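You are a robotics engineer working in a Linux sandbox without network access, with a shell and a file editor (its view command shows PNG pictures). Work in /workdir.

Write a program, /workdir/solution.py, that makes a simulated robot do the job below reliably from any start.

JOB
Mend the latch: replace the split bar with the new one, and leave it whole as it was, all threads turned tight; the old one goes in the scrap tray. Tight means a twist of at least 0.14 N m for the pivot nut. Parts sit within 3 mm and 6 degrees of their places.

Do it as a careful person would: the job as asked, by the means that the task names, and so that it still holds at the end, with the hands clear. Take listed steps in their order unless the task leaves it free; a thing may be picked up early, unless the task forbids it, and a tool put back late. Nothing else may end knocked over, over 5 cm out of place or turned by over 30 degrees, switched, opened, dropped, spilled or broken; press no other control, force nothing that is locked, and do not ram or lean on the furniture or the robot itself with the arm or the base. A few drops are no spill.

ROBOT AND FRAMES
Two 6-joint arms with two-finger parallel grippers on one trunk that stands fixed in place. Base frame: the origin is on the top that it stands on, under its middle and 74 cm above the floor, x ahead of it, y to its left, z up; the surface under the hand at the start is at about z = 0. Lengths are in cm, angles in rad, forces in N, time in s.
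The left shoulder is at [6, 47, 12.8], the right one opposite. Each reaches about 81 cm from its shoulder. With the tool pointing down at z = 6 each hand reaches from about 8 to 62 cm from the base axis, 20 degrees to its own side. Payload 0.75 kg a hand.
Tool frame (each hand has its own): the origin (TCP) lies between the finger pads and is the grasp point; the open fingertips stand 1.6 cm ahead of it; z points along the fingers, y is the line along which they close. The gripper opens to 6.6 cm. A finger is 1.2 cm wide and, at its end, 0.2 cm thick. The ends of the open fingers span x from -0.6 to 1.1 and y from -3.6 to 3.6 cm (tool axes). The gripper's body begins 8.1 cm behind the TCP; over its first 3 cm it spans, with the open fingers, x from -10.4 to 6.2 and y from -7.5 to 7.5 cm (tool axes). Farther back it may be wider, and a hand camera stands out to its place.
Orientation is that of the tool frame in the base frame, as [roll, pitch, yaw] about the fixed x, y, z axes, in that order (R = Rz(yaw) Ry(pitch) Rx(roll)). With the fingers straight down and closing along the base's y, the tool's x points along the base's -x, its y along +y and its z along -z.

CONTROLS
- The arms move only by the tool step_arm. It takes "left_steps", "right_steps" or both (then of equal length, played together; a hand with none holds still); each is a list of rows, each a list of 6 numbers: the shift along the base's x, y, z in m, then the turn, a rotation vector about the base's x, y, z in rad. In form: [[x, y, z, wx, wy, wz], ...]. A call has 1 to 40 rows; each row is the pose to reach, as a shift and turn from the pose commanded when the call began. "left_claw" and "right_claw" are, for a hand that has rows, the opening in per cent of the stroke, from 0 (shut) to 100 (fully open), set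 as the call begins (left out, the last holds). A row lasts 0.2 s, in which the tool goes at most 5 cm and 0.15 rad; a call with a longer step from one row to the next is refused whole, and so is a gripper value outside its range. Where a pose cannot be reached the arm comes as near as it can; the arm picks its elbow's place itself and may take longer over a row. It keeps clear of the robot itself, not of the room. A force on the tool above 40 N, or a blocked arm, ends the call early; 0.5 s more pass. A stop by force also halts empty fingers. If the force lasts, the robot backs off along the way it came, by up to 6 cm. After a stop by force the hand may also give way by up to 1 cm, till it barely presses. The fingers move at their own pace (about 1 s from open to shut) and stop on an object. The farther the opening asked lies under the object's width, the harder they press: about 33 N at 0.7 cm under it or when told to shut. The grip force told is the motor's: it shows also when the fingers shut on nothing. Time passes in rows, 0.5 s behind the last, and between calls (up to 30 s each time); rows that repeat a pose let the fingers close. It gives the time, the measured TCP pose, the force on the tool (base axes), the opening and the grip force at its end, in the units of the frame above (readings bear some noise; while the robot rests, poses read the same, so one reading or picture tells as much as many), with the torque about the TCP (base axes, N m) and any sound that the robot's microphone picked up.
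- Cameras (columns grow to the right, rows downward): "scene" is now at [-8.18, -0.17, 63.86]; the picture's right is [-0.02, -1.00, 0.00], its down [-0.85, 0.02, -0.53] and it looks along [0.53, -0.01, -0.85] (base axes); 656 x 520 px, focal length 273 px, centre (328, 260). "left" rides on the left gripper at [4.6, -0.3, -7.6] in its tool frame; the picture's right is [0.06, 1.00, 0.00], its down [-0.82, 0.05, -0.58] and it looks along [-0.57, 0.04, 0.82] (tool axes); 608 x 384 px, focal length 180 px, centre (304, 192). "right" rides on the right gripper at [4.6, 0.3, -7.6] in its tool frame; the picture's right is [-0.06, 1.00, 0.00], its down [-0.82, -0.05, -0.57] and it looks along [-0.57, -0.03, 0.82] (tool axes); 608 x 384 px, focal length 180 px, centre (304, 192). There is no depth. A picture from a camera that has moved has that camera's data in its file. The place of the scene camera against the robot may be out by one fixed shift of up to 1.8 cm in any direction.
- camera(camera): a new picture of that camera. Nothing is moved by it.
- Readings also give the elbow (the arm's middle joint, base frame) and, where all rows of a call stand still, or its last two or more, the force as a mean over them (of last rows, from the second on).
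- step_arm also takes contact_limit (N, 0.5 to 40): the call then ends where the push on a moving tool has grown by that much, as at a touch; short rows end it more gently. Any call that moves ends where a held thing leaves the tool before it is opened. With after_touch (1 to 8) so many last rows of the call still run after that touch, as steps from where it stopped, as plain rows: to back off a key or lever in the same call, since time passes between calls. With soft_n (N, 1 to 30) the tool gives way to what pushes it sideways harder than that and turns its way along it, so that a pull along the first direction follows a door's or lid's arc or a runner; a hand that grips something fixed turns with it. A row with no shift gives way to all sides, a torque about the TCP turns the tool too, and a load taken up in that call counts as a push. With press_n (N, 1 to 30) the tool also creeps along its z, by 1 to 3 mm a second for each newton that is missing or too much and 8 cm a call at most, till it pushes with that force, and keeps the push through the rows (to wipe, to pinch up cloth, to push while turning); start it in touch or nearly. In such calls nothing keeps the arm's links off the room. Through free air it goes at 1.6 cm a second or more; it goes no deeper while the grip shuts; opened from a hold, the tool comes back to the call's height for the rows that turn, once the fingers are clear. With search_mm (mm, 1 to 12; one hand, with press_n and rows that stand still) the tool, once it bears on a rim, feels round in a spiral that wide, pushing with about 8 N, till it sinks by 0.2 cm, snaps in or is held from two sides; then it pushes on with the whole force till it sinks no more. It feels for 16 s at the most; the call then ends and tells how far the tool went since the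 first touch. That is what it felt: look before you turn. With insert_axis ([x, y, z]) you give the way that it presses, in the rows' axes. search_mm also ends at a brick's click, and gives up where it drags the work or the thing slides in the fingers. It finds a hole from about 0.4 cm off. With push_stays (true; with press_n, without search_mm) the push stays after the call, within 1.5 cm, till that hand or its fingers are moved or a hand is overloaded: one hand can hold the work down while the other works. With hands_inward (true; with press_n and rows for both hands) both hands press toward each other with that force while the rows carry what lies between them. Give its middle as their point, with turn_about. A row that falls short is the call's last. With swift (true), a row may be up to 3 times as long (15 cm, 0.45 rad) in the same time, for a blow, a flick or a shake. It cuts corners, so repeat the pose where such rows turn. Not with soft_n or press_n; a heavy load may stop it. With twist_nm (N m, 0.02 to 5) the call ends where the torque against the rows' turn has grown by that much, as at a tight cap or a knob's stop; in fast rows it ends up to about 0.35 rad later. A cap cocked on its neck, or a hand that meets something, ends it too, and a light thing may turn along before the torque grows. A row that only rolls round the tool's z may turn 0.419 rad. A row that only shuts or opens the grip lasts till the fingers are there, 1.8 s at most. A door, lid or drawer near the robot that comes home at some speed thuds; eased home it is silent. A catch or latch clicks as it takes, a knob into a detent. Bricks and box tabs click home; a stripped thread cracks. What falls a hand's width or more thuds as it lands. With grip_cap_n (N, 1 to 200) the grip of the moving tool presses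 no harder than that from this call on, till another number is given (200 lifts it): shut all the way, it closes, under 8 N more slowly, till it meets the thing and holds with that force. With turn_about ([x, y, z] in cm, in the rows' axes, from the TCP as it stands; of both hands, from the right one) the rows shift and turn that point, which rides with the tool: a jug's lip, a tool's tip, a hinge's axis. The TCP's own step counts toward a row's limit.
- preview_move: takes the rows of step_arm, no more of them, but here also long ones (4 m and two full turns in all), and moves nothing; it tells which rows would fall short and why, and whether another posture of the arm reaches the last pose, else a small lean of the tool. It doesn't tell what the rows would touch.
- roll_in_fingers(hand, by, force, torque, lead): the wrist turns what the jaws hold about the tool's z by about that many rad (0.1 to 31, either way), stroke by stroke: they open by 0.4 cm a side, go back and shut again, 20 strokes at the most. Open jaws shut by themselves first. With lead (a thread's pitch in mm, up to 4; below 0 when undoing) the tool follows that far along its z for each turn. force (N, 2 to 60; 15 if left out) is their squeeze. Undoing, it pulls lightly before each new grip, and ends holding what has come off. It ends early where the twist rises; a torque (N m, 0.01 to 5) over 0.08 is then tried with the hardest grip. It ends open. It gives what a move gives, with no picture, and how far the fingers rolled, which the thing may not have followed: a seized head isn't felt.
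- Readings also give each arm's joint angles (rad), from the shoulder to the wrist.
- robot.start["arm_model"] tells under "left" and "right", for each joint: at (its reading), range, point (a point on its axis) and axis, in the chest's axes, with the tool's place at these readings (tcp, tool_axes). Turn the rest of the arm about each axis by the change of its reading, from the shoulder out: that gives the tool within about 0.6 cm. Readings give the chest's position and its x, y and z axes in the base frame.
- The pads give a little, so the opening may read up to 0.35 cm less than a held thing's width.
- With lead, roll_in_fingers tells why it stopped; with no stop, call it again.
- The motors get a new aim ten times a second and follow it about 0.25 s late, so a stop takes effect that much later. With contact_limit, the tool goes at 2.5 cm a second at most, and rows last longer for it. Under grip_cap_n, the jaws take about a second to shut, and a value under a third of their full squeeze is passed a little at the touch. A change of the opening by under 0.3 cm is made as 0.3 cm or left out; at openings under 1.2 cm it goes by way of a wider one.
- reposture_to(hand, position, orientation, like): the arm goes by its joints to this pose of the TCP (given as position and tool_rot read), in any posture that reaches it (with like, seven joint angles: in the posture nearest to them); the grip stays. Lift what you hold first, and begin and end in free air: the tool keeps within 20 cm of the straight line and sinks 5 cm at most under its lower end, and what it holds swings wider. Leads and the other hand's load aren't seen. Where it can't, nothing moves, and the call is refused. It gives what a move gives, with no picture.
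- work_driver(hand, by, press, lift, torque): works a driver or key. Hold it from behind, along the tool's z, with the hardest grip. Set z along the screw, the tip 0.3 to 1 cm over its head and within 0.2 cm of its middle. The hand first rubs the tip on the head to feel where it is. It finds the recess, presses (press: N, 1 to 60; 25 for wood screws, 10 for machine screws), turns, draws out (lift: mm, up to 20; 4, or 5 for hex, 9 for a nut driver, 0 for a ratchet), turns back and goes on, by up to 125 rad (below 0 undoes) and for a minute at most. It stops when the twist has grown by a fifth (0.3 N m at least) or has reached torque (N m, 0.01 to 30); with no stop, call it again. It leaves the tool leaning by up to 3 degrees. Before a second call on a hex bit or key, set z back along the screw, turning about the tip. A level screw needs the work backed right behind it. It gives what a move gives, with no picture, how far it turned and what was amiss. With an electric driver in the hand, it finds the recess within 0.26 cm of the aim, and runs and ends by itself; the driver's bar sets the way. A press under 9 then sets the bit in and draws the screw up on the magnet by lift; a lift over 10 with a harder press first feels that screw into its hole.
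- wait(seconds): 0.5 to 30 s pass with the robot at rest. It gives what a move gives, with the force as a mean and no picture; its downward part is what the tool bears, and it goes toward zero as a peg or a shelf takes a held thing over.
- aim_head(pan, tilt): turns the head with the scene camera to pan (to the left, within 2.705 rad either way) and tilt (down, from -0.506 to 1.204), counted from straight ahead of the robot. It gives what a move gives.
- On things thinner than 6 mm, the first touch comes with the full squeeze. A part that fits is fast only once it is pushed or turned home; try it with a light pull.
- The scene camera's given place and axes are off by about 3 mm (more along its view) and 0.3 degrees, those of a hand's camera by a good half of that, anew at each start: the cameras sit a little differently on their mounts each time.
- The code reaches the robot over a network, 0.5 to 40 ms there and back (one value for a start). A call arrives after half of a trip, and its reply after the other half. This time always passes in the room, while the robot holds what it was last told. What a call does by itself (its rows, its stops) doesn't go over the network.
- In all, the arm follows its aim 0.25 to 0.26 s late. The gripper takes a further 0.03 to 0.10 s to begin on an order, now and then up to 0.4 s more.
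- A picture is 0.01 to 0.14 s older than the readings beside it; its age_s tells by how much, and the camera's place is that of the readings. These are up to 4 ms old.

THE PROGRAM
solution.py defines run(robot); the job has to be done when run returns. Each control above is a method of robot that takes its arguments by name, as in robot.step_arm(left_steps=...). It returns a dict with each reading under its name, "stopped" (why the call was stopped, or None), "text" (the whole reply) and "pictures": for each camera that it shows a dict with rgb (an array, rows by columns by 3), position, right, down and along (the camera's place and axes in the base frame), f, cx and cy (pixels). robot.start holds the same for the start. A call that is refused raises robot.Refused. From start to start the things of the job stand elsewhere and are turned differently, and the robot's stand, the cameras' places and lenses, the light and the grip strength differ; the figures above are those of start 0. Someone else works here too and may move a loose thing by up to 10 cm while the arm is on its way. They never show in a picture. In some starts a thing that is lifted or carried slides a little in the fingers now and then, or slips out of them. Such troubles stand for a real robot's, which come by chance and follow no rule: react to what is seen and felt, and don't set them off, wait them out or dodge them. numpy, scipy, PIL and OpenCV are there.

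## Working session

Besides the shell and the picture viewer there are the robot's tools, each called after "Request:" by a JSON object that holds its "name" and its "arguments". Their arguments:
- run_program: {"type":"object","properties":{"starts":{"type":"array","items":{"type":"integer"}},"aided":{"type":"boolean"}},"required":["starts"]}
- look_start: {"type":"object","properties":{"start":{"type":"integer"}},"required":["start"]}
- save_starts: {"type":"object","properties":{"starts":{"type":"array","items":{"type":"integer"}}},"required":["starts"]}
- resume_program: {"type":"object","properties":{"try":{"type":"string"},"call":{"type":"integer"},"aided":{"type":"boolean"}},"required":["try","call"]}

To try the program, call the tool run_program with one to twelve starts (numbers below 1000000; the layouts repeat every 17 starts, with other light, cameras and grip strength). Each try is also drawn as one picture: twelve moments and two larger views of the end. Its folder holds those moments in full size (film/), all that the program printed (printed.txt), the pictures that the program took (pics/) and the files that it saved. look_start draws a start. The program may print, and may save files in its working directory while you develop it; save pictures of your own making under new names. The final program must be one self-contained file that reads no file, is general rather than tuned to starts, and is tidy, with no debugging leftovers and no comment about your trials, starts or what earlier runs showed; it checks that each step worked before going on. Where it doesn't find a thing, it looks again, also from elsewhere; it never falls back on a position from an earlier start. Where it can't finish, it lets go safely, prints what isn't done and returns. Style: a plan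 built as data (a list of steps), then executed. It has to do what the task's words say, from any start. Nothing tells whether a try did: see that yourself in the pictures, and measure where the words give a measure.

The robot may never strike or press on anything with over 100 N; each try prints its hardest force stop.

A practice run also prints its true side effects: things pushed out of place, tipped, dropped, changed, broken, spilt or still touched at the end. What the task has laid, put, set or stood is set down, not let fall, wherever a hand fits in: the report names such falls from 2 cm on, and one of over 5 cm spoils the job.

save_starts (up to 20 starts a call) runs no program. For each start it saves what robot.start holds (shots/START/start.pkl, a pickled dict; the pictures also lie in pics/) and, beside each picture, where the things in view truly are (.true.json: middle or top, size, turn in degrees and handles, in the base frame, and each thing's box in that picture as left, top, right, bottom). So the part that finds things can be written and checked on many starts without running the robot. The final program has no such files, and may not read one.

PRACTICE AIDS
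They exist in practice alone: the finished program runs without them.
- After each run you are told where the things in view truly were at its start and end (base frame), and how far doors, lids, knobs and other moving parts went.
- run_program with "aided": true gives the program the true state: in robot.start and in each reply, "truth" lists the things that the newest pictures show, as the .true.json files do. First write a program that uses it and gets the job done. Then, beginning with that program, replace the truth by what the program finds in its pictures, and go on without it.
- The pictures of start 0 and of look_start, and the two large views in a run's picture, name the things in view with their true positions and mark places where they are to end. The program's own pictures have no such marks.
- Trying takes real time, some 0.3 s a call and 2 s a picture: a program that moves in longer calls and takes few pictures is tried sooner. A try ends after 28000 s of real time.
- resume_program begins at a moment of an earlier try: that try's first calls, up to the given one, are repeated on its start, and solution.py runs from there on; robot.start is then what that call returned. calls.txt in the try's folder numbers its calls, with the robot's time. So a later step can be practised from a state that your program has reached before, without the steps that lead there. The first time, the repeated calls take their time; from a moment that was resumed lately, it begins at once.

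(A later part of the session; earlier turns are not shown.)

```bash
cd /workdir && cat src/f_routes.py src/g_skills.py
```

```text
# ---------------------------------------------------------------- grips and routes

WIDTHS = {"old bar": 2.8, "new bar": 2.8, "staple": 2.4, "nut": 3.2,
          **{name: form.width for name, form in FALLEN.items()}}
OPENINGS = {"old bar": 4.3, "new bar": 4.3, "staple": 3.9, "nut": 5.4,
            **{name: form.width + 2.2 for name, form in FALLEN.items()}}
CARRY_HEIGHT = {"old bar": 8.0, "new bar": 8.0, "staple": 5.6, "nut": 5.4, **dict.fromkeys(FALLEN, 8.0)}
GRIPPER_BODY = [(x, y, -8.1) for x in (-10.4, 6.2) for y in np.linspace(-7.5, 7.5, 7)]
NUT_GRIP = 2.7  # so high the fingertips stay clear of the nut's flange
HOLE_GRIP = 0.5  # held farther from its hole, a bar tilts and jams on the stud


def bar_grip(along, yaw=-np.pi / 2):
    """A grip this far from the hole; at the default yaw the camera looks along the bar at the hole."""
    return downward(0, -along, 1.85, yaw)


def grips(name, purpose):
    """Tool poses in a part's frame by which to "mount", "right" or just "move" it, best first."""
    if name in FALLEN and is_bar(name):
        return [pose(FALLEN[name].pinch) @ downward(0, along, 0.9, yaw)
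                for along in (4.5, -4.5, 7.5, -7.5, 10.5, -10.5) for yaw in (-np.pi / 2, np.pi / 2)]
    if name in FALLEN:
        return [pose(FALLEN[name].pinch, rotation((0, lean * DEG, 0))) @ downward(0, 0, 0.9, yaw)
                for lean in ((45, 52, 38) if purpose == "right" else (0,)) for yaw in (0, np.pi)]
    if name == "nut":
        return [downward(0, 0, NUT_GRIP, turn * np.pi / 4) for turn in range(8)]
    if name == "staple":
        return [downward(0, 0, 3.3, yaw) for yaw in (0, np.pi)]
    if purpose == "move":
        return [bar_grip(along, yaw) for along in (13, 16, 8, 19, 5, 22)
                for yaw in (-np.pi / 2, np.pi / 2)]
    return [bar_grip(HOLE_GRIP)]


class Router:
    """Chooses hands, grips and ways by which the parts can be moved."""

    def __init__(self, bench):
        self.bench = bench
        self.failed_grips = []

    def crowding(self, points):
        """How far points reach toward the robot itself, or past the latch where tall things stand."""
        local = apply(inverse(self.bench.places["board"]), points)
        depths = [np.minimum(local[:, 0] - 10, local[:, 1] + 34), local[:, 1] - 16,
                  7 - np.hypot(*points[:, :2].T)]
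        depths += [16 - np.hypot(*(points - hand.shoulder)[:, :2].T) for hand in self.bench.hands]
        return max(0, np.max(depths))

    def hindrance(self, hand, name, tool):
        """What stands against leaning the tool so: things near its body, and a lean along the arm."""
        body = apply(tool, GRIPPER_BODY)
        room = min(clearance(body, self.bench.things(name)), body[:, 2].min())
        along = tool[:3, 2] @ rotation(UP * hand.bearing(tool[:3, 3]))[:, 0]
        wrist = norm(apply(tool, (0, 0, -WRIST_LENGTH))[:2])
        return (3 * max(0, 2 - room) + self.crowding(body) + 10 * max(0, abs(along) - 0.2)
                + max(0, 15 - wrist))

    def effort(self, hand, name, place, grip):
        """How awkward it is to hold a part so at this place; infinite where it can't be done."""
        tool = place @ grip
        strain = hand.strain(raised(place, CARRY_HEIGHT[name]) @ grip)
        if strain > 1:
            return np.inf
        outside = [(x * (0.7 + 0.25 * rise), y * (OPENINGS[name] / 2 + 0.3 + 0.4 * rise), 1.6 - rise)
                   for x in (-1, 0, 1) for y in (-1, 1) for rise in (0.9, 1.7, 2.5)]
        room = clearance(apply(tool, outside), self.bench.things(name))
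        trunk = np.hypot(*apply(tool, [(-10.4, 0, 0), (0, 0, 0), (6.2, 0, 0)])[:, :2].T).min()
        return (strain ** 2 + 0.03 * abs(hand.roll(tool))
                + 10 * max(0, 0.6 - room) + 0.3 * max(0, 11 - trunk) + max(0, 12 - norm(tool[:2, 3]))
                + (self.hindrance(hand, name, tool) if leans(tool) else 0))

    def takings(self, name, source, purpose):
        """The cost, hand and grip of each way to take a part that lies here."""
        return [(self.effort(hand, name, source, grip) + 0.1 * rank * (name != "nut")
                 + 0.4 * self.failed_grips.count((hand, grip.tobytes())), hand, grip)
                for hand in self.bench.hands for rank, grip in enumerate(grips(name, purpose))]

    def best_leg(self, name, source, takings, targets):
        """The cost, hand, grip and target of the easiest way to move a part in one go."""
        best = (np.inf, None, None, None)
        for taking, hand, grip in sorted(takings, key=lambda one: one[0]):
            for target in targets if taking < best[0] else ():
                cost = (taking + self.effort(hand, name, target, grip)
                        + 0.15 * abs(hand.roll(target @ grip) - hand.roll(source @ grip))
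                        + 0.01 * norm((target @ grip - source @ grip)[:3, 3]))
                if cost < best[0]:
                    best = (cost, hand, grip, target)
        return best

    def free_spots(self, name):
        """Poses on the bench in front of the latch where a part can be laid, each with a cost."""
        others = self.bench.things(name)
        for x, y, turn in np.ndindex(5, 11, 18):
            place = flat(14 + 3 * x, 4 * y - 20, 0, turn * np.pi / 9) @ inverse(middle(name))
            points = footprint(name, place)
            room = clearance(points, others) if self.crowding(points - (2, 0, 0)) == 0 else 0
            if room > 1.2:
                yield place, 1.5 + max(0, 3 - room) + 0.1 * small(name) * abs(place[0, 3] - 22)

    def next_leg(self, name, targets, purpose, stopovers=0):
        """Hand, grip and target for a part's next move; the target is a stopover if one is needed.

        Each stopover that was made already counts against a further one.
        """
        source, hand = self.bench.place(name), self.bench.holder(name)
        if hand:
            grip = inverse(hand.hold)
            any_way = [(0, hand, grip)]
            miss = difference(grip, bar_grip(HOLE_GRIP))
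            at_hole = norm(miss[:2]) < 1.5 and norm(miss[3:]) < 0.2
            direct = any_way if at_hole or purpose != "mount" or name not in BARS else []
        else:
            any_way = self.takings(name, source, "mount" if name in self.bench.fitted else "move")
            direct = any_way if purpose == "move" else self.takings(name, source, purpose)
        best = self.best_leg(name, source, direct, targets)
        for spot, extra in self.free_spots(name) if best[0] > 3 else ():
            extra += 4 * stopovers
            cost, *leg = self.best_leg(name, source, any_way, [spot])
            if cost + extra < best[0]:
                if targets:
                    cost += self.best_leg(name, spot, self.takings(name, spot, purpose), targets)[0]
                best = (cost + extra, *leg) if cost + extra < best[0] else best
        if best[0] == np.inf:
            raise Mishap(f"no hand can move the {name} from where it is")
        return best[1:]

    def route(self, hand, goal):
        """Tool poses that carry the held part level to a pose, turning it where there is room."""
        centre = hand.hold @ middle(hand.held)
        underside, others = footprint(hand.held, hand.hold, 0), self.bench.things(hand.held)
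        start, end = hand.tool, goal @ inverse(hand.hold)
        first, last = (start @ centre)[:3, 3], (end @ centre)[:3, 3]

        def through(corners):
            return [tool for a, b in zip(corners, corners[1:])
                    for tool in hand.path(a, b, centre[:3, 3], 2)]

        def room(path):
            return clearance(np.vstack([apply(tool, underside) for tool in path]), others)

        def cost(path):
            return (sum(self.crowding(apply(tool, underside)) ** 2 + 100 * max(0, hand.strain(tool) - 1)
                        for tool in path) + 0.02 * len(path) + max(0, 1.5 - room(path)))

        ways = [[start, end]]
        for x, part in np.ndindex(4, 5):
            via = first + (last - first) * part / 4
            via[0] = 20 + 4.5 * x
            ways.append([start, shifted(start, via - first), shifted(end, via - last), end])
        way = min(ways, key=lambda corners: cost(through(corners)))
        for _ in range(10):
            if room(through(way)) < 0.5:
                way = [shifted(corner, UP * 0.5) for corner in way]
        return through([start] + way)

# ---------------------------------------------------------------- handling

SWING = 5.7 * DEG  # here the bar is out from under the keeper, and still short of the staple's pin
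SWEEP = 2.75  # the wrist turns the nut from this far on one side to as far on the other
STROKE_RISE = 0.11  # how far the nut travels in one such sweep
NUT_FREE = 4.4  # the height of the nut's underside where the thread ends


class Handler(Bench):
    """Taking, carrying, laying and fitting parts."""

    def __init__(self, robot):
        super().__init__(robot)
        self.router = Router(self)

    def look(self, hand):
        """At the latch: learn where the hand and what it holds truly are."""
        picture = hand.picture()
        if not self.sight_board(hand, picture):
            raise Mishap("the latch board is not in sight")
        if hand.held and not self.sight_held(hand, picture):
            raise Mishap(f"the {hand.held} is not in sight")

    def nut_grip(self, hand, roll, height):
        """The tool's pose on the nut at this height on the stud, with the wrist at this turn."""
        stud = self.places["board"][:3, 3]
        return downward(*stud[:2], height + NUT_GRIP, hand.bearing(stud) + roll)

    def true_up(self, hand):
        """Look at the board with the wrist at three turns; what turns along is the camera's error."""
        axes, errors = [], []
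        self.travel(hand, self.nut_grip(hand, 0, 9), OPENINGS["nut"])
        for roll in (-2.1, 2.1, 0):
            hand.spin(roll - hand.roll(hand.tool))
            self.look(hand)
            axes.append(hand.tool[:3, :3])
            errors.append(hand.error[:3].copy())
        hand.error[:3] = np.mean(errors, axis=0)
        hand.mount_error = np.einsum("nij,ni->j", axes, errors - hand.error[:3]) / len(axes)

    def make_sure(self, hand, name, doubt):
        """See that a part is still about where the hand is heading."""
        if name in self.fitted:
            self.look(hand)
        elif self.sight_part(hand, name, doubt) > 1 + 2.5 * doubt:
            raise Mishap(f"the {name} has moved")

    def take(self, hand, name, grip):
        """Look at a part on the way down to it, and shut the fingers on it.

        A bar droops in a shallow grip, so the fingers go down till they touch what it lies on.
        """
        self.router.failed_grips.append((hand, grip.tobytes()))
        if name == "nut" and not hand.mount_error.any() and hand.strain(self.nut_grip(hand, 0, 9)) < 1:
            self.true_up(hand)
        self.travel(hand, shifted(self.places[name] @ grip, UP * 6), OPENINGS[name])
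        self.make_sure(hand, name, 1.0)
        hand.settle(shifted(self.places[name] @ grip, UP * 3.5), 0.25)
        self.make_sure(hand, name, 0.4)
        height = hand.lower(self.places[name] @ grip, 0.9 if name in BARS else 0, 12)
        if height > 0.8:
            raise Mishap(f"the fingers met something on their way to the {name}")
        if name in BARS:
            self.places[name] = shifted(self.places[name], UP * height)
        self.grasp(hand, name, grip)
        self.router.failed_grips.clear()
        self.missed.clear()

    def grasp(self, hand, name, grip):
        """Shut the fingers, which centres the part between them and squares it to the pads."""
        if name == "nut":
            hand.approach(self.places[name] @ grip)
        hand.jaws(0)
        if abs(hand.width / WIDTHS[name] - 1) > 0.18:
            hand.jaws(OPENINGS[name])
            if name not in self.fitted:
                self.missed.append(name)
                self.forget(name)
            raise Mishap(f"the fingers did not get hold of the {name}")
        miss = difference(inverse(hand.tool) @ self.places[name] @ grip, np.eye(4))
        hand.held, hand.hold = name, displaced(np.eye(4), miss * (1, 0, 1, 0, 1, 0)) @ inverse(grip)

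    def release(self, hand, rise=0.0):
        name = hand.held
        self.places[name], hand.held = self.place(name), None
        hand.jaws(OPENINGS[name])
        if rise and hand.move(hand.tool @ pose(-UP * rise)):
            raise Mishap(f"the fingers did not come clear of the {name}")

    def bring(self, hand, place, tolerance):
        """Close in on a pose for the held part."""
        hand.settle(place @ inverse(hand.hold), tolerance)

    def lift(self, hand):
        """Raise the held part straight up to its carrying height, and hold it level.

        A drooping bar is drawn back a little as it is levelled, in case its end butts against something.
        """
        name, start = hand.held, hand.tool
        rise = CARRY_HEIGHT[name] - self.place(name)[2, 3]
        if rise > 0.5 and (hand.move(shifted(start, UP * rise), stride=0.6, contact_limit=20)
                           or hand.force[2] < -1.5 * BEARING):
            hand.move(start, stride=0.6)
            self.release(hand)
            raise Mishap(f"the {name} is caught")
        self.fitted.discard(name)
        for _ in range(3):
            picture = hand.picture()
            self.sight_board(hand, picture)
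            if not self.sight_held(hand, picture):
                raise Mishap(f"the {name} is not in sight")
            place = self.place(name)
            if apply(place, MODELS[name].corners)[:, 2].min() > CARRY_HEIGHT[name] - 1.3:
                return
            level = flat(*apply(place, (0, is_bar(name), 0))[:2], CARRY_HEIGHT[name], heading(place))
            if is_bar(name) and leans(level @ inverse(hand.hold)):
                break
            hand.move(level @ inverse(hand.hold), contact_limit=20)
        raise Mishap(f"the {name} does not come free")

    def carry(self, hand, target):
        """Take the held part to above a pose."""
        if hand.follow(self.router.route(hand, raised(target, CARRY_HEIGHT[hand.held]))):
            raise Mishap(f"the {hand.held} did not get through")

    def set_down(self, hand, target):
        """Lower the held part till it bears, and let go."""
        picture = hand.picture()
        self.sight_board(hand, picture)
        self.sight_held(hand, picture)
        self.bring(hand, shifted(target, UP * 3), 0.3)
        if hand.lower(target @ inverse(hand.hold), 0.9, 8) > 0.8:
            raise Mishap(f"something is in the way of the {hand.held}")
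        self.release(hand, 5)

    def lay(self, hand, target):
        """Set the held part down, and see how it lies."""
        name = hand.held
        self.set_down(hand, target)
        spot = self.places[name] @ middle(name)
        self.places[name] = flat(*spot[:2, 3], target[2, 3], heading(spot)) @ inverse(middle(name))
        self.sight_part(hand, name, 0.6)

    def locate(self, name):
        """Find a thing, and set it upright if it has fallen over."""
        for _ in range(4):
            form = self.find(name)
            if form == name:
                return
            self.turn_over(form)
        raise Mishap(f"the {name} does not stay upright")

    def turn_over(self, form):
        """Give a fallen part a quarter turn on a free spot; a bar falls the second half of it."""
        part = FALLEN[form].part
        spots = sorted(((spot @ middle(part), cost) for spot, cost in self.router.free_spots(part)),
                       key=lambda one: one[1] + 0.01 * norm((one[0] - self.place(form))[:2, 3]))
        count, angle = (54, 90) if small(part) else (200, 43)
        turn = lying(MODELS[form].corners, (0, -angle, 0))
        self.set_down(*self.fetch(form, [spot @ turn for spot, _ in spots[:count]], "right"))
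        if small(part):
            self.places.update([resting_form(form, self.places.pop(form))])
        else:
            self.forget(form)

    def fetch(self, name, targets, purpose):
        """Bring a part to above one of the targets, by a stopover if need be; give hand and target."""
        self.locate(name)
        for stopovers in range(3):
            hand = self.holder(name)
            if not hand:
                hand, grip, _ = self.router.next_leg(name, targets, purpose, stopovers)
                self.take(hand, name, grip)
            if name in self.fitted and name == "nut":
                self.unscrew(hand)
            elif name in self.fitted and name in BARS:
                self.swing(hand, SWING)
            self.lift(hand)
            target = self.router.next_leg(name, targets, purpose, stopovers)[2]
            self.carry(hand, target)
            if any(target is one for one in targets):
                return hand, target
            self.lay(hand, target)
        raise Mishap(f"the {name} could not be brought to its place")

    def swing(self, hand, angle):
        """Turn the held bar about the stud."""
        for _ in range(5):
            self.look(hand)
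            miss = angle - heading(self.on_board(hand.held))
            if abs(miss) < 0.5 * DEG:
                return
            if self.nudge(hand, miss):
                break
        raise Mishap(f"the {hand.held} does not swing")

    def nudge(self, hand, angle):
        goal = turned(hand.tool, UP * angle, self.places["board"][:3, 3])
        return hand.follow(hand.path(hand.tool, goal, swing=0.02))

    def insert(self, hand, seat, rim, slack):
        """Work the held part down its stud or pins, whose tops stand `rim` above its seat."""
        self.look(hand)
        self.bring(hand, shifted(seat, UP * (rim + 1.2)), 0.5)
        self.look(hand)
        hand.approach(shifted(seat, UP * (rim + 0.45)) @ inverse(hand.hold))
        aim, shoves, way = hand.tool[2, 3], 0, np.zeros(2)
        while shoves < 7 and aim > (seat @ inverse(hand.hold))[2, 3] - 1.5:
            if hand.tool[2, 3] - aim < 0.27:
                hand.command([[0, 0, -0.125, 0, 0, 0], [0, 0, -0.25, 0, 0, 0]])
                aim -= 0.25
                continue
            self.look(hand)
            place = self.place(hand.held)
            miss = difference(seat, place)
            if miss[2] > -slack and norm(miss[:2]) < 0.3:
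                return
            jammed = hand.held in BARS and miss[2] > -1 and norm(miss[3:5]) > 1.5 * DEG
            if jammed and shoves % 2:
                hand.move(turned(hand.tool, miss[3:], place[:3, 3]))
            else:
                way = miss[:2] - 0.12 * way
                way /= norm(way)
                hand.shove(way, 0.7 + 0.12 * shoves)
            shoves += 1
        raise Mishap(f"the {hand.held} does not go on")

    def comes_off(self, hand):
        """Try the held part with a light pull."""
        height = hand.tool[2, 3]
        for _ in range(3):
            hand.command(np.zeros((5, 6)), press_n=4, insert_axis=[0, 0, 1])
            if hand.tool[2, 3] - height > 0.7:
                return True
            if hand.force[2] < -9:
                break
        return False

    def regrip(self, hand, roll, height):
        """Let go of the nut, turn the wrist back and take hold again."""
        self.release(hand, 0.8)
        hand.spin(roll - hand.roll(hand.tool))
        grip = grips("nut", "move")[0]
        self.places["nut"] = self.nut_grip(hand, roll, height) @ inverse(grip)
        self.grasp(hand, "nut", grip)

    def unscrew(self, hand):
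        """Turn the held nut back, sweep by sweep, till it lifts off."""
        height = self.place("nut")[2, 3]
        for _ in range(14):
            angle = SWEEP - hand.roll(hand.tool)
            hand.spin(angle)
            height = min(height + STROKE_RISE * angle / (2 * SWEEP), NUT_FREE)
            if height > NUT_FREE - 0.25 and self.comes_off(hand):
                return
            self.regrip(hand, -SWEEP, height)
        raise Mishap("the nut does not come off")

    # After a mishap.

    def put_down(self, hand):
        """Get a part out of the fingers: on a free spot if it can be carried, else where it is."""
        name = hand.held
        try:
            if name not in self.fitted:
                self.lift(hand)
                spot = self.router.next_leg(name, [], "move")[2]
                self.carry(hand, spot)
                self.lay(hand, spot)
        except Mishap:
            if hand.held and not hand.emptied:
                hand.move(shifted(hand.tool, -UP * hand.tool[2, 3]), stride=0.5, contact_limit=10)
        if hand.held:
            self.release(hand)
            if name not in self.fitted:
                self.forget(name)

    def recover(self, let_go):
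        """Note what has slipped away, lay down what is held if so asked, and raise the empty hands."""
        for hand in self.hands:
            if hand.emptied:
                name = hand.held
                self.release(hand)
                self.forget(name)
            if hand.held and let_go:
                self.put_down(hand)
            if not hand.held and hand.tool[2, 3] < TRAVEL_HEIGHT - 1:
                hand.move(raised(hand.tool, TRAVEL_HEIGHT))
```

```bash
cd /workdir && cat src/h_plan.py; cat dev/build.py; cat dev/bardrops.py; cat dev/full.py; cat dev/sp.py dev/bm.py
```

```text
# ---------------------------------------------------------------- the job

ASIDE = {"nut": flat(-4.4, 2.4, BOARD_TOP), "staple": flat(-5.4, -13, BOARD_TOP, np.pi / 2)}
KEEPER = flat(-3.6, -24.6, BOARD_TOP)
TRAY_FLOOR = 0.4
TRAY_HALF = np.array([4.9, 14.9])
AJAR = 2.3 * DEG  # here the bar lies midway between the staple's legs
TIGHT = 0.14  # N m
WRIST_FRICTION = 0.12  # N m


class Mender(Handler):
    """The steps of the job. Each checks its result, and can be begun again after a mishap."""

    def put_aside(self, name):
        hand, target = self.fetch(name, turnings(name, self.places["board"] @ ASIDE[name]), "move")
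        self.lay(hand, target)

    def in_tray(self):
        bar = self.find("old bar")
        points = footprint(bar, inverse(self.places["tray"]) @ self.place(bar), 0)
        return np.all(np.abs(points[:, :2]) < TRAY_HALF + 0.5) and points[:, 2].mean() < 1.2

    def scrap(self):
        self.find("tray")
        bar = self.find("old bar")
        if self.holder(bar) or not self.in_tray():
            bed = self.places["tray"] @ flat(0, 0, TRAY_FLOOR)
            targets = [place @ inverse(middle(bar)) for place in turnings("tray", bed)]
            hand, target = self.fetch(bar, targets, "move")
            target = inverse(self.places["tray"]) @ target
            if self.sight_part(hand, "tray") > 4:
                raise Mishap("the tray has moved")
            self.lay(hand, self.places["tray"] @ target)
        if not self.in_tray():
            raise Mishap("the old bar does not lie in the tray")

    def check_seated(self, hand, name, play):
        """Look at a part that was let go on the latch, and make sure that it is in its place."""
        self.sight_part(hand, name, 0.3)
        across, upward = self.unseated(name)
        if across > 0.5:
            self.fitted.discard(name)
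        if across > 0.35 or upward > play:
            raise Mishap(f"the {name} does not sit in its place")

    def fit_bar(self):
        seat = self.places["board"] @ SEATS["new bar"] @ flat(0, 0, 0, SWING)
        hand, _ = self.fetch("new bar", [seat], "mount")
        self.insert(hand, seat, rim=2.5, slack=0.2)
        self.fitted.add("new bar")
        hand.command([[0, 0, 0.5, 0, 0, 0]])
        self.swing(hand, AJAR)
        self.release(hand, 5)
        self.check_seated(hand, "new bar", 0.4)

    def bar_off(self, angle):
        return abs(heading(self.on_board("new bar")) - angle)

    def turn_bar(self, angle, beyond=0.0):
        """Swing the new bar on its stud to an angle, and lean on it a little beyond if so asked."""
        hand = self.holder("new bar")
        if not hand:
            takings = [(self.router.effort(one, "new bar", self.places["new bar"], grip), one, grip)
                       for one in self.hands for grip in (bar_grip(5.5), bar_grip(7))]
            _, hand, grip = min(takings, key=lambda taking: taking[0])
            self.take(hand, "new bar", grip)
        self.swing(hand, angle)
        if beyond:
            self.nudge(hand, beyond)
        self.release(hand, 5)
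        self.check_seated(hand, "new bar", 0.4)

    def fit_staple(self):
        self.locate("new bar")
        if self.holder("new bar") or self.bar_off(AJAR) > 1.6 * DEG:
            if self.holder("staple"):
                self.put_aside("staple")
            self.turn_bar(AJAR)
        hand, seat = self.fetch("staple", [self.places["board"] @ SEATS["staple"]], "mount")
        self.sight_part(hand, "new bar", 0.3)
        if self.bar_off(AJAR) > 2 * DEG:
            raise Mishap("the new bar lies in the way of the staple")
        loose = self.loose_fits()
        self.insert(hand, seat, rim=1.25, slack=0.8)
        self.fitted.add("staple")
        self.release(hand, 3)
        self.places["staple"] = seat
        self.check_seated(hand, "staple", 0.9)
        self.snap_home(hand, "staple", seat, loose)
        self.check_seated(hand, "staple", 0.4)

    def loose_fits(self):
        return sum(hand.pops for hand in self.hands)

    def snap_home(self, hand, name, seat, loose):
        """Press on a push fit with the shut fingertips till fewer than so many are loose."""
        grip = min(grips("staple", "mount"),
                   key=lambda one: abs(hand.roll(seat @ one) - hand.roll(hand.tool)))
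        hand.jaws(0)
        for force, draw in ((25, 1.5), (28, 2.2), (28, 0.7)):
            hand.settle(shifted(seat @ grip, UP * 1.9), 0.3)
            hand.press(force, draw)
            hand.move(shifted(seat @ grip, UP * 4))
            if self.loose_fits() < loose:
                hand.jaws(OPENINGS["staple"])
                return
        raise Mishap(f"the {name} does not snap home")

    def secure_keeper(self):
        if self.loose_fits() > 0:
            seat = self.places["board"] @ KEEPER
            hand, _ = self.close_view(seat[:2, 3])
            self.travel(hand, downward(*seat[:2, 3], 9, 0))
            self.look(hand)
            self.snap_home(hand, "keeper", seat, 1)

    def close_latch(self):
        self.locate("new bar")
        self.turn_bar(0, -1 * DEG)
        if self.bar_off(0) > 0.8 * DEG:
            raise Mishap("the latch is not closed")

    def start_nut(self):
        tip = flat(*self.places["board"][:2, 3], NUT_FREE)
        hand, _ = self.fetch("nut", turnings("nut", tip), "mount")
        hand.move(self.nut_grip(hand, SWEEP, NUT_FREE + 1.4))
        self.insert(hand, tip @ flat(0, 0, 0, heading(self.place("nut"))), rim=0.3, slack=0.15)
        self.fitted.add("nut")
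        hand.spin(-SWEEP - hand.roll(hand.tool), 0.2)
        if self.comes_off(hand):
            self.fitted.discard("nut")
            raise Mishap("the nut does not catch its thread")

    def wind_home(self, hand):
        """Turn the nut on in small steps; tell the twist with which it came up tight, if it did."""
        twists = []
        while len(twists) < 16 and hand.roll(hand.tool) > -ROLL_LIMIT + 0.04:
            hand.spin(-0.04)
            twists.append(hand.torque[2] - WRIST_FRICTION)
            if twists[-1] > 2.5 * TIGHT:
                return twists[-1]
        if len(twists) == 16 and np.median(twists[-6:]) > 1.2 * TIGHT:
            return max(twists)
        return None

    def tighten_nut(self):
        self.locate("nut")
        if "nut" not in self.fitted:
            self.start_nut()
        hand = self.holder("nut")
        if not hand:
            hand, grip, _ = self.router.next_leg("nut", turnings("nut", self.places["nut"]), "mount")
            self.take(hand, "nut", grip)
        home = SEATS["nut"][2, 3]
        height = np.clip(self.place("nut")[2, 3], home, NUT_FREE - STROKE_RISE)
        for _ in range(12):
            self.regrip(hand, SWEEP, height)
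            stopped = hand.spin(-SWEEP - hand.roll(hand.tool), 0.145, twist_nm=0.08)
            height = max(home, height - STROKE_RISE)
            twist = stopped and self.wind_home(hand)
            if twist:
                print(f"The pivot nut took a twist of {twist:.2f} N m.")
                break
        else:
            self.start_nut()
            raise Mishap("the nut did not come up tight, and was started anew")
        self.release(hand, 5)
        self.places["nut"] = self.places["board"] @ SEATS["nut"]
        self.sight_part(hand, "nut", 0.3)
        if self.unseated("nut")[1] > 0.3:
            self.start_nut()
            raise Mishap("the nut was cocked, and was started anew")

    def inspect(self):
        """Look at the latch once more, and take the hands away."""
        for name in ("new bar", "staple", "nut"):
            self.locate(name)
        hand, _ = self.close_view((self.places["board"] @ middle("board"))[:2, 3])
        for name in ("staple", "nut", "new bar"):
            self.check_seated(hand, name, 0.4)
        if self.bar_off(0) > 1.0 * DEG:
            self.close_latch()
            self.tighten_nut()
            raise Mishap("the latch had come open, and was closed again")
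        for hand in self.hands:
            self.park(hand)


PLAN = [
    ("find the latch, the tray and the new bar", Mender.survey, ()),
    ("unscrew the pivot nut and lay it aside", Mender.put_aside, ("nut",)),
    ("pull the staple off and lay it aside", Mender.put_aside, ("staple",)),
    ("lay the split bar in the scrap tray", Mender.scrap, ()),
    ("set the new bar on the stud", Mender.fit_bar, ()),
    ("press the staple back on", Mender.fit_staple, ()),
    ("close the latch", Mender.close_latch, ()),
    ("start the pivot nut on its thread", Mender.start_nut, ()),
    ("turn the pivot nut tight", Mender.tighten_nut, ()),
    ("press the keeper home if it was knocked loose", Mender.secure_keeper, ()),
    ("look the work over and take the hands clear", Mender.inspect, ()),
]
ATTEMPTS = 12


def succeeds(mender, action, *arguments):
    try:
        action(mender, *arguments)
        return True
    except (Mishap, mender.robot.Refused) as mishap:
        print("Mishap:", mishap)
        return False


def carry_out(mender, action, arguments):
    """Try a step till it works; every third time, begin again with empty hands."""
    for attempt in range(1, ATTEMPTS + 1):
        if succeeds(mender, action, *arguments):
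            return True
        succeeds(mender, Mender.recover, attempt % 3 == 0)
    return False


def run(robot):
    mender = Mender(robot)
    for number, (title, action, arguments) in enumerate(PLAN):
        if not carry_out(mender, action, arguments):
            succeeds(mender, Mender.recover, True)
            for hand in mender.hands:
                succeeds(mender, Mender.park, hand)
            print("Not done:", "; ".join(step[0] for step in PLAN[number:]))
            return
        print("Done:", title)
"""build.py [script] [state.pkl]: concatenate src + harness + script into solution.py; 'final' leaves the harness out"""
import sys, glob, re, base64, pickle, zlib
src = '\n'.join(open(f).read() for f in sorted(glob.glob('/workdir/src/*.py')))
if sys.argv[1] == 'final':
    src = ''.join(l for l in src.splitlines(True) if 'result.debug' not in l)
else:
    state = 'None'
    if len(sys.argv) > 2:
        st = pickle.load(open(sys.argv[2], 'rb'))
        for p in st['start']['pictures'].values(): p['rgb'] = p['rgb'][:8, :8].copy()
        state = "__import__('base64').b64decode(%r)" % base64.b64encode(pickle.dumps(st))
    src += open('/workdir/dev/harness.py').read() + '\nSTATE = ' + state + '\n' + open(sys.argv[1]).read()
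open('/workdir/solution.py', 'w').write(src)
_carry = Handler.carry
_count_ = {}
def carry(self, hand, target):
    name = hand.held
    if name in BARS and _count_.get(name, 0) < 2:
        _count_[name] = _count_.get(name, 0) + 1
        path = self.router.route(hand, raised(target, CARRY_HEIGHT[name]))
        k = RNG.integers(0, len(path))
        hand.follow(path[:k + 1])
        print('!! test drop of', name, 'at', (self.place(name) @ middle(name))[:3, 3].round(0))
        hand.follow(path[k + 1:k + 4] or [hand.tool], opening=hand.width + 0.9)
        hand.jaws(0)
    _carry(self, hand, target)
Handler.carry = carry
def run(robot):
    global RNG
    RNG = np.random.default_rng(int(robot.start['pictures']['scene']['rgb'].sum()))
    run_plan(robot, STATE)
def run(robot):
    run_plan(robot, STATE)
"""sp.py RUNPREFIXES [-v]: redo the global search for dropped small parts in saved pictures"""
import sys,re,pickle,glob,cv2,time,os,numpy as np
from multiprocessing import Pool
cv2.setNumThreads(1)
exec('\n'.join(open(f).read() for f in sorted(glob.glob(os.environ.get('SRC','src')+'/*.py'))))
if os.environ.get('PATCH'): exec(open(os.environ['PATCH']).read())
M={**MODELS,**FINGERS}
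class FH:
    def __init__(s,f): s.f=f
    def fingers(s): return s.f
TN={'nut':'pivot nut','staple':'latch staple'}
def setup(run,k):
    n,cam,name,guess,pivot,spread,others,carried=pickle.load(open('%s/fit_%03d.pkl'%(run,k),'rb'))
    d=pickle.load(open('%s/shot_%03d.pkl'%(run,n),'rb')); camname=list(d['pictures'])[0]
    pic=Picture(d['pictures'][camname],cam); name=name.split()[-1]
    b=Bench.__new__(Bench); b.hands=[]; b.fitted=set(); b.last_seen={}; b.places={a:p for a,p in others if a in MODELS and name not in a}
    fg=[(M[a],p) for a,p in others if a not in MODELS]
    return n,d,camname,pic,name,b,(FH(fg) if fg else None)
def job(a):
    run,k,stud,near=a
    n,d,camname,pic,name,b,h=setup(run,k)
    t=[t for t in d['truth'] if t['name']==TN[name]]
    b.near=near
    t0=time.process_time(); rs=[]
    for form in forms(name): rs.append((b.best_match(pic,form,h,flat(*near)),form))
    r,form=max(rs,key=lambda x:x[0].merit-0.1*(x[1] in FALLEN)); dt=time.process_time()-t0
    off=99; vis=False; tt=None
    if t:
        c=apply(b.places['board'],np.array(t[0]['centre'])-stud); tt=t[0]['tilt']
        px,dep=pic.project(c[None]); vis=bool(pic.inside(px,20).all() and not (h and cast(pic,px,h.fingers())[0][0]<dep[0]) and (not h or pic.camera[2,3]>22))
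        if r.pose is not None:
            cs=MODELS[form].corners; off=norm(apply(r.pose,(cs.min(0)+cs.max(0))/2)-c)
    return dict(run=run[5:],n=n,k=k,name=name,cam=camname,vis=vis,tt=tt,form=form,sup=r.support,ext=r.extent,off=off,tilt=tilt(r.pose)/DEG if r.pose is not None else 0,dt=dt,sups=[x[0].support for x in rs])
def jobs(prefixes,per=5):
    out=[]
    for pre in prefixes.split(','):
      for run in sorted(glob.glob('runs/'+pre+'*')):
        log=open(run+'/log.txt').read()
        m=re.search(r'nut\[([^]]*)\]',log); stud=np.array([*map(float,m[1].split(',')[:2]),0])
        left=0; n=0; seen=set()
        for l in log.split('\n'):
            m=re.match(r'#(\d+) ',l)
            if m: n=int(m[1])
            m=re.search(r' p \[([^]]*)\]',l)
            if m: last=np.array(m[1].split(',')[:2],float)
            m=re.match(r'Mishap: the (?:tipped )?(nut|staple) slipped',l)
            if m: left=per; what=m[1]; near=last
            if "claw': 0.0" in l or 'contact_limit' in l: left=0
            m=re.match(r' +fit(\d+) (?:\w+ )?(nut|staple) ',l)
            if m and left and m[2]==what and n not in seen:
                seen.add(n); left-=1; out.append((run,int(m[1]),stud,near))
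    return out
if __name__=='__main__':
    with Pool() as p: res=p.map(job,jobs(sys.argv[1],int(os.environ.get('PER',5))),1)
    pickle.dump(res,open('/tmp/sp.pkl','wb'))
    def verdict(r):
        if r['sup']<=0.72: return 'missed' if r['vis'] else 'none'
        return 'good' if r['off']<(1.2 if r['cam']!='scene' else 2.5) and abs(r['tt']-(max(FALLEN[r['form']].turn) if r['form'] in FALLEN else 0))<(33 if r['tt']<150 else 5) else 'WRONG'
    for r in res:
        v=verdict(r)
        if '-v' in sys.argv or v in ('missed','WRONG'): print('%-6s %s #%d fit%d %s %s true tilt %s: %s sup %s ext %.0f off %.1f tilt %.0f'%(v,r['run'],r['n'],r['k'],r['cam'],r['name'],r['tt'],r['form'],'/'.join('%.2f'%s for s in r['sups']),r['ext'],r['off'],r['tilt']))
    for c in ('hand','scene'): print(c,{v:sum(verdict(r)==v and (r['cam']=='scene')==(c=='scene') for r in res) for v in ('good','missed','WRONG','none')})
    print('mean s %.1f'%np.mean([r['dt'] for r in res]))
"""bm.py RUNPREFIX [srcdir]: redo the global search for loose bars in saved pictures"""
import sys,re,pickle,glob,cv2,numpy as np
from multiprocessing import Pool
cv2.setNumThreads(1)
exec('\n'.join(open(f).read() for f in sorted(glob.glob((sys.argv[2] if len(sys.argv)>2 else 'src')+'/*.py'))))
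M={**MODELS,**FINGERS}
class FH:
    def __init__(s,f): s.f=f
    def fingers(s): return s.f
def job(a):
    run,k,place=a
    n,cam,name,guess,pivot,spread,others,carried=pickle.load(open('%s/fit_%03d.pkl'%(run,k),'rb'))
    d=pickle.load(open('%s/shot_%03d.pkl'%(run,n),'rb')); camname=list(d['pictures'])[0]
    pic=Picture(d['pictures'][camname],cam)
    b=Bench.__new__(Bench); b.hands=[]; b.fitted=set(); b.last_seen={}; b.places={a:p for a,p in others if a in MODELS}
    fg=[(M[a],p) for a,p in others if a not in MODELS]
    r=b.best_match(pic,name,FH(fg) if fg else None,shifted(place@middle(name),np.append(np.random.default_rng(k).uniform(-7,7,2),0)) if fg else None)
    if r.pose is None: return (run[5:],k,name,camname,0,99,0)
    return (run[5:],k,name,camname,r.support,norm((r.pose@middle(name)-place@middle(name))[:3,3]),abs(wrap(heading(r.pose)-heading(place)))/DEG)
jobs={}
for run in sorted(glob.glob('runs/'+sys.argv[1]+'*')):
    log=open(run+'/log.txt').read()
    for m in re.finditer(r'fit(\d+) (old bar|new bar) sup (\S+) ext (\S+) at \[([^]]*)\] yaw (\S+) tilt (\S+) change \[([^]]*)\] \[([^]]*)\]',log):
        k=int(m[1]); sup=float(m[3])
        if sup<0.75: continue
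        n,cam,name,guess,pivot,spread,others,carried=pickle.load(open('%s/fit_%03d.pkl'%(run,k),'rb'))
        ch=np.r_[np.array(m[8].split(),float),np.array(m[9].split(),float)*DEG]
        place=pivot@pose(ch[:3],rotation(ch[3:]))@inverse(pivot)@guess
        d=pickle.load(open('%s/shot_%03d.pkl'%(run,n),'rb'))
        tr=[t for t in d['truth'] if t['name']=={'old bar':'split bar'}.get(name,name)]
        if not tr or tr[0]['centre'][2]>3.0: continue
        if abs(wrap(heading(place)-(tr[0]['yaw']+90)*DEG))<1 and sup>jobs.get((run,n,name),(0,))[0]: jobs[run,n,name]=(sup,(run,k,place))
with Pool() as p: res=p.map(job,[j[1] for j in jobs.values()],1)
good=[r for r in res if r[4]>0.6 and r[5]<1 and r[6]<5]
bad=[r for r in res if r[4]>0.6 and r not in good]
print(len(res),'good',len(good),'not found',len(res)-len(good)-len(bad),'wrong',len(bad))
for r in bad: print('  %s fit%d %s %s sup %.2f off %.1f cm %.0f deg'%r)
```

```bash
cd /workdir && cat dev/harness.py; cat dev/s.sh dev/l.py dev/ed.py dev/mont.py; for s in 0 6 7 8 9 12 16; do echo == $s; grep -nE "test drop|Mishap|Not done" runs/038_start$s/log.txt | head -8 | cut -c1-150; done
```

```text
# ================= development harness (not part of the final program)
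import pickle as _pk, time as _time, os as _os
np.set_printoptions(precision=2, suppress=True, linewidth=200)
_log = open('log.txt', 'w', buffering=1); _print = print
def print(*a):
    _print(*a, file=_log)
    if str(a[0]).startswith(('Mishap', 'Not done', '!!')): _print('#%d' % SPY.n, *a)
NAMES = {'split bar': 'old bar', 'new bar': 'new bar', 'latch staple': 'staple', 'pivot nut': 'nut', 'scrap tray': 'tray'}
BENCH_ = [None]; _seen = {}
def watch(truth):
    b = BENCH_[0]
    for t in truth:
        name = NAMES.get(t['name'])
        if not name or b is None: continue
        held = b.holder(name) is not None; c = np.array(t['centre']); old = _seen.get(name); _seen[name] = (c, held, t['tilt'])
        if old and not held and not old[1] and (norm(c - old[0]) > 1.6 or abs(t["tilt"] - old[2]) > 25): print('!! %s went %s -> %s tilt %s' % (name, old[0], c, t['tilt']))
class Spy:
    def __init__(s, robot, start=None, n=0):
        s._r = robot; s.start = start or robot.start; s.Refused = robot.Refused; s.n = n; s.truth = []; s.last = dict(robot.start); s.shots = 0
    def __getattr__(s, name):
        f = getattr(s._r, name)
        def call(**kw):
            rep = f(**kw); s.n += 1
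            s.last.update({k: v for k, v in rep.items() if k != 'pictures'})
            if name == 'camera':
                s.truth = rep.get('truth', []); s.shots += 1; watch(s.truth)
                tr = ' '.join('%s%s y%s t%s' % (t['name'].split()[-1] if 'bar' not in t['name'] else t['name'], t['centre'], t['yaw'], t.get('tilt')) for t in s.truth if t['name'] in ('split bar', 'new bar', 'latch staple', 'pivot nut', 'scrap tray'))
                print('#%d camera %s %s' % (s.n, kw['camera'], tr))
                d = dict(s.last); d['pictures'] = rep['pictures']; d['truth'] = s.truth
                if KEEP: _pk.dump(d, open('shot_%03d.pkl' % s.n, 'wb'))
                return rep
            h = 'left' if 'left_steps' in kw or kw.get('hand') == 'left' else 'right'
            rows = kw.get(h + '_steps')
            extra = {k: v for k, v in kw.items() if not k.endswith('_steps')}
            txt = [l for l in rep['text'].split('\n') if not l.startswith(('t:', 'left_', 'right_', 'chest', 'head ', 'left joints', 'right joints'))]
            print('#%d %s t%.0f' % (s.n, h[0] if name == 'step_arm' else name, rep.get('t', 0)), ('%dx%s' % (len(rows), np.array(rows[-1]) * (100, 100, 100, 1, 1, 1))) if rows else '', extra or '',
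                  'p', rep.get(h + '_position'), 'r', rep.get(h + '_tool_rot'), 'F', rep.get(h + '_wrist_force'), 'T', rep.get(h + '_ft_torque'), 'w', rep.get(h + '_width'), [t[:330] for t in txt] or '')
            return rep
        return call
KEEP = True
SPY = None
_fit = fit
def _draw(pic, r, sc=1.5):
    im = cv2.resize(np.clip(pic.rgb[..., ::-1] - 6, 0, 255).astype('u1'), None, fx=sc, fy=sc, interpolation=cv2.INTER_CUBIC)
    if hasattr(r, 'debug'):
        o, px, dist, st, miss = r.debug
        for p, n, d, s, m in zip(px, o.normal, dist, st, miss):
            q = (p + n * (d - m) + .5) * sc - .5
            cv2.circle(im, tuple((q * 16).astype(int)), 16, (0, 255, 0) if s > .5 and abs(m) < 1 else ((0, 0, 255) if s <= .5 else (255, 0, 255)), -1, cv2.LINE_AA, 4)
    return im
_count = [0]
def fit(picture, model, guess, pivot, spread, others=(), carried=(), **kw):
    r = _fit(picture, model, guess, pivot, spread, others, carried, **kw)
    name = [k for k, m in MODELS.items() if m is model][0]
    _count[0] += 1
    c = r.pose @ middle(name) if name != 'board' else r.pose
    print('     fit%d %s sup %.2f ext %.0f at %s yaw %.1f tilt %.1f change %s %s' % (_count[0], name, r.support, r.extent, c[:3, 3], heading(c) / DEG, tilt(c) / DEG, getattr(r, 'change', np.zeros(6))[:3], getattr(r, 'change', np.zeros(6))[3:] / DEG))
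    if KEEP:
        cv2.imwrite('fit_%03d.jpg' % _count[0], _draw(picture, r))
        mn = lambda things: [([k for k, m in {**MODELS, **FINGERS}.items() if m is t][0], p) for t, p in things]
        _pk.dump((SPY.n, picture.camera, name, guess, pivot, spread, mn(others), mn(carried)), open('fit_%03d.pkl' % _count[0], 'wb'))
    return r
def save_state(b, tag):
    st = dict(start={k: v for k, v in SPY.start.items()}, last=dict(SPY.last), n=SPY.n, bench={k: v for k, v in b.__dict__.items() if k not in ('robot', 'hands', 'router')},
              hands=[{k: v for k, v in h.__dict__.items() if k != 'robot'} for h in b.hands])
    _pk.dump(st, open('state_%03d.pkl' % SPY.n, 'wb')); print('=== state', SPY.n, tag)
def open_bench(robot, state=None):
    global SPY
    if state is None:
        SPY = Spy(robot); return Mender(SPY)
    st = _pk.loads(state)
    SPY = Spy(robot, st['start'], st['n']); SPY.last = st['last']
    b = Mender(SPY); b.__dict__.update(st['bench'])
    for h, d in zip(b.hands, st['hands']): h.__dict__.update(d)
    return b

def run_plan(robot, state=None, first=0, last=99):
    import traceback
    b = open_bench(robot, state)
    t0 = _time.time(); BENCH_[0] = b
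    for number, (title, action, arguments) in list(enumerate(PLAN))[first:last]:
        ok = carry_out(b, action, arguments)
        print('@@@ step', number, title, 'OK' if ok else 'FAILED', 'calls', SPY.n, 'real %.0f s' % (_time.time() - t0))
        if not ok:
            succeeds(b, Mender.recover, True); print('Not done', title)
            return
        save_state(b, 'after step %d' % number)
    _print('ALL DONE', [h.pops for h in b.hands])
#!/bin/bash
# summary of runs
for d in "$@"; do for r in runs/$d*; do echo -n "== ${r#runs/} "; f=$r/log.txt; [ -f $f ] || f=$r/printed.txt; grep -hE "^Mishap|^!!|@@@|heard|Traceback|Error|^Not done|stopped in row.*(blocked|above|40)" $f | sed -E 's/^(#[0-9]+) .*heard: ([^]]*)\]/\1 \2/; s/^@@@ step ([0-9]+) .* OK calls ([0-9]+) real ([0-9]+) s/[\1 #\2]/;s/^@@@ step ([0-9]+) .* FAILED calls ([0-9]+) real ([0-9]+) s/[\1 FAILED #\2]/; s/Mishap: the/M:/' | cut -c1-140 | tr '\n' ' '; echo; done; done
#!/usr/bin/env python3
"""l.py RUN FROM TO [things,comma] [width]: the log between two call numbers, compactly"""
import sys, re, glob, os
run, a, b = sys.argv[1], int(sys.argv[2]), int(sys.argv[3])
only = sys.argv[4].split(',') if len(sys.argv) > 4 else None
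width = int(sys.argv[5]) if len(sys.argv) > 5 else 190
d = sorted(glob.glob('/workdir/runs/' + run) or glob.glob('/workdir/runs/' + run + '*'))[0]
f = d + '/log.txt' if os.path.exists(d + '/log.txt') else d + '/printed.txt'
n = 0
for l in open(f):
    m = re.match(r'#(\d+) ', l)
    if m: n = int(m.group(1))
    if not a <= n <= b or l.startswith('==='): continue
    l = re.sub(r'\s+', ' ', l.strip()).replace('[ ', '[').replace(' ]', ']').replace(', ', ',')
    l = re.sub(r'; the commanded pose.*| change .*|\((left|right) hand\)| \[\]$', '', l)
    l = re.sub(r'(\d\.\d\d)\d{4,}', r'\1', l); l = re.sub(r"'(left|right)_claw'", 'claw', l); l = l.replace('-0. ', '0 ').replace('0. ', '0 ')
    if ' camera ' in l and only:
        l = re.sub(r' (new bar|staple|nut|split bar|tray)\[[^]]*\] y\S+ t\S+', lambda m: m.group(0) if m.group(1) in only else '', l)
    if l.startswith('fit'):
        if only and 'board' not in only and ' board ' in l:
            if float(re.search(r'sup (\S+)', l).group(1)) > 0.78: continue
        l = '   ' + l
    elif not os.environ.get('T'): l = re.sub(r' T \[[^]]*\]', '', l)
    print(l[:width])
def sub(f,a,b,n=1):
    f='/workdir/'+f
    s=open(f).read(); assert s.count(a)>=1,(f,a); assert n==0 or s.count(a)==n,(s.count(a),a); open(f,'w').write(s.replace(a,b))
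def between(f,a,b,new):
    f='/workdir/'+f
    s=open(f).read(); i=s.index(a); j=s.index(b,i+1) if b else len(s); open(f,'w').write(s[:i]+new+s[j:])
A='src/a_head.py'; B='src/b_models.py'; C='src/c_vision.py'; D='src/d_arms.py'; E='src/e_bench.py'; F='src/f_routes.py'; G='src/g_skills.py'; H='src/h_plan.py'
import sys, glob, cv2, numpy as np
def mont(files, out, cols=2, sc=1.5, flip=False, crop=None):
    ims=[]
    for f in files:
        im=cv2.imread(f) if isinstance(f,str) else f
        if crop: im=im[crop[1]:crop[3],crop[0]:crop[2]]
        if flip: im=im[::-1,::-1]
        im=cv2.resize(np.ascontiguousarray(im),None,fx=sc,fy=sc,interpolation=cv2.INTER_CUBIC)
        if isinstance(f,str): cv2.putText(im,f.split('/')[-1],(5,18),0,0.6,(0,255,255),1)
        ims.append(im)
    H=max(i.shape[0] for i in ims); W=max(i.shape[1] for i in ims)
    ims=[np.pad(i,((0,H-i.shape[0]),(0,W-i.shape[1]),(0,0))) for i in ims]
    while len(ims)%cols: ims.append(ims[0]*0)
    cv2.imwrite(out,np.vstack([np.hstack(ims[i:i+cols]) for i in range(0,len(ims),cols)]))
== 0
165:!! test drop of old bar at [18.  0.  9.]
168:Mishap: the old bar slipped out of the left hand
198:!! test drop of old bar at [25. -7.  9.]
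201:Mishap: the old bar slipped out of the right hand
367:Mishap: the old bar is nowhere to be seen
530:Mishap: the old bar is nowhere to be seen
703:Mishap: the old bar is nowhere to be seen
870:Mishap: the old bar is nowhere to be seen
== 6
155:!! test drop of old bar at [ 34. -36.  10.]
158:Mishap: the old bar slipped out of the right hand
297:Mishap: the old bar is nowhere to be seen
439:Mishap: the old bar is nowhere to be seen
579:Mishap: the old bar is nowhere to be seen
719:Mishap: the old bar is nowhere to be seen
864:Mishap: the old bar is nowhere to be seen
1006:Mishap: the old bar is nowhere to be seen
== 7
165:!! test drop of old bar at [29.  4.  9.]
168:Mishap: the old bar slipped out of the left hand
201:Mishap: the fingers met something on their way to the old bar
234:!! test drop of old bar at [ 33. -16.  10.]
237:Mishap: the old bar slipped out of the right hand
295:Mishap: the fingers did not get hold of the old bar
398:!! test drop of new bar at [19. 10.  9.]
401:Mishap: the new bar slipped out of the left hand
== 8
171:!! test drop of old bar at [37. -7.  9.]
174:Mishap: the old bar slipped out of the left hand
342:Mishap: the old bar is nowhere to be seen
504:Mishap: the old bar is nowhere to be seen
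671:Mishap: the old bar is nowhere to be seen
834:Mishap: the old bar is nowhere to be seen
1001:Mishap: the old bar is nowhere to be seen
1161:Mishap: the old bar is nowhere to be seen
== 9
169:!! test drop of old bar at [20.  8.  9.]
172:Mishap: the old bar slipped out of the left hand
201:!! test drop of old bar at [27. -4. 10.]
204:Mishap: the old bar slipped out of the right hand
245:Mishap: the old bar is not where it was
298:Mishap: the old bar is not where it was
355:Mishap: the old bar is not where it was
409:Mishap: the old bar is not where it was
== 12
175:!! test drop of old bar at [37. -4.  8.]
178:Mishap: the old bar slipped out of the left hand
356:Mishap: the old bar is nowhere to be seen
535:Mishap: the old bar is nowhere to be seen
713:Mishap: the old bar is nowhere to be seen
894:Mishap: the old bar is nowhere to be seen
1073:Mishap: the old bar is nowhere to be seen
1248:Mishap: the old bar is nowhere to be seen
== 16
188:!! test drop of old bar at [ 31. -24.   9.]
191:Mishap: the old bar slipped out of the right hand
261:Mishap: the fingers did not get hold of the old bar
405:Mishap: the fingers did not get hold of the old bar
599:Mishap: the old bar is nowhere to be seen
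787:Mishap: the old bar is nowhere to be seen
981:Mishap: the old bar is nowhere to be seen
1173:Mishap: the old bar is nowhere to be seen
```

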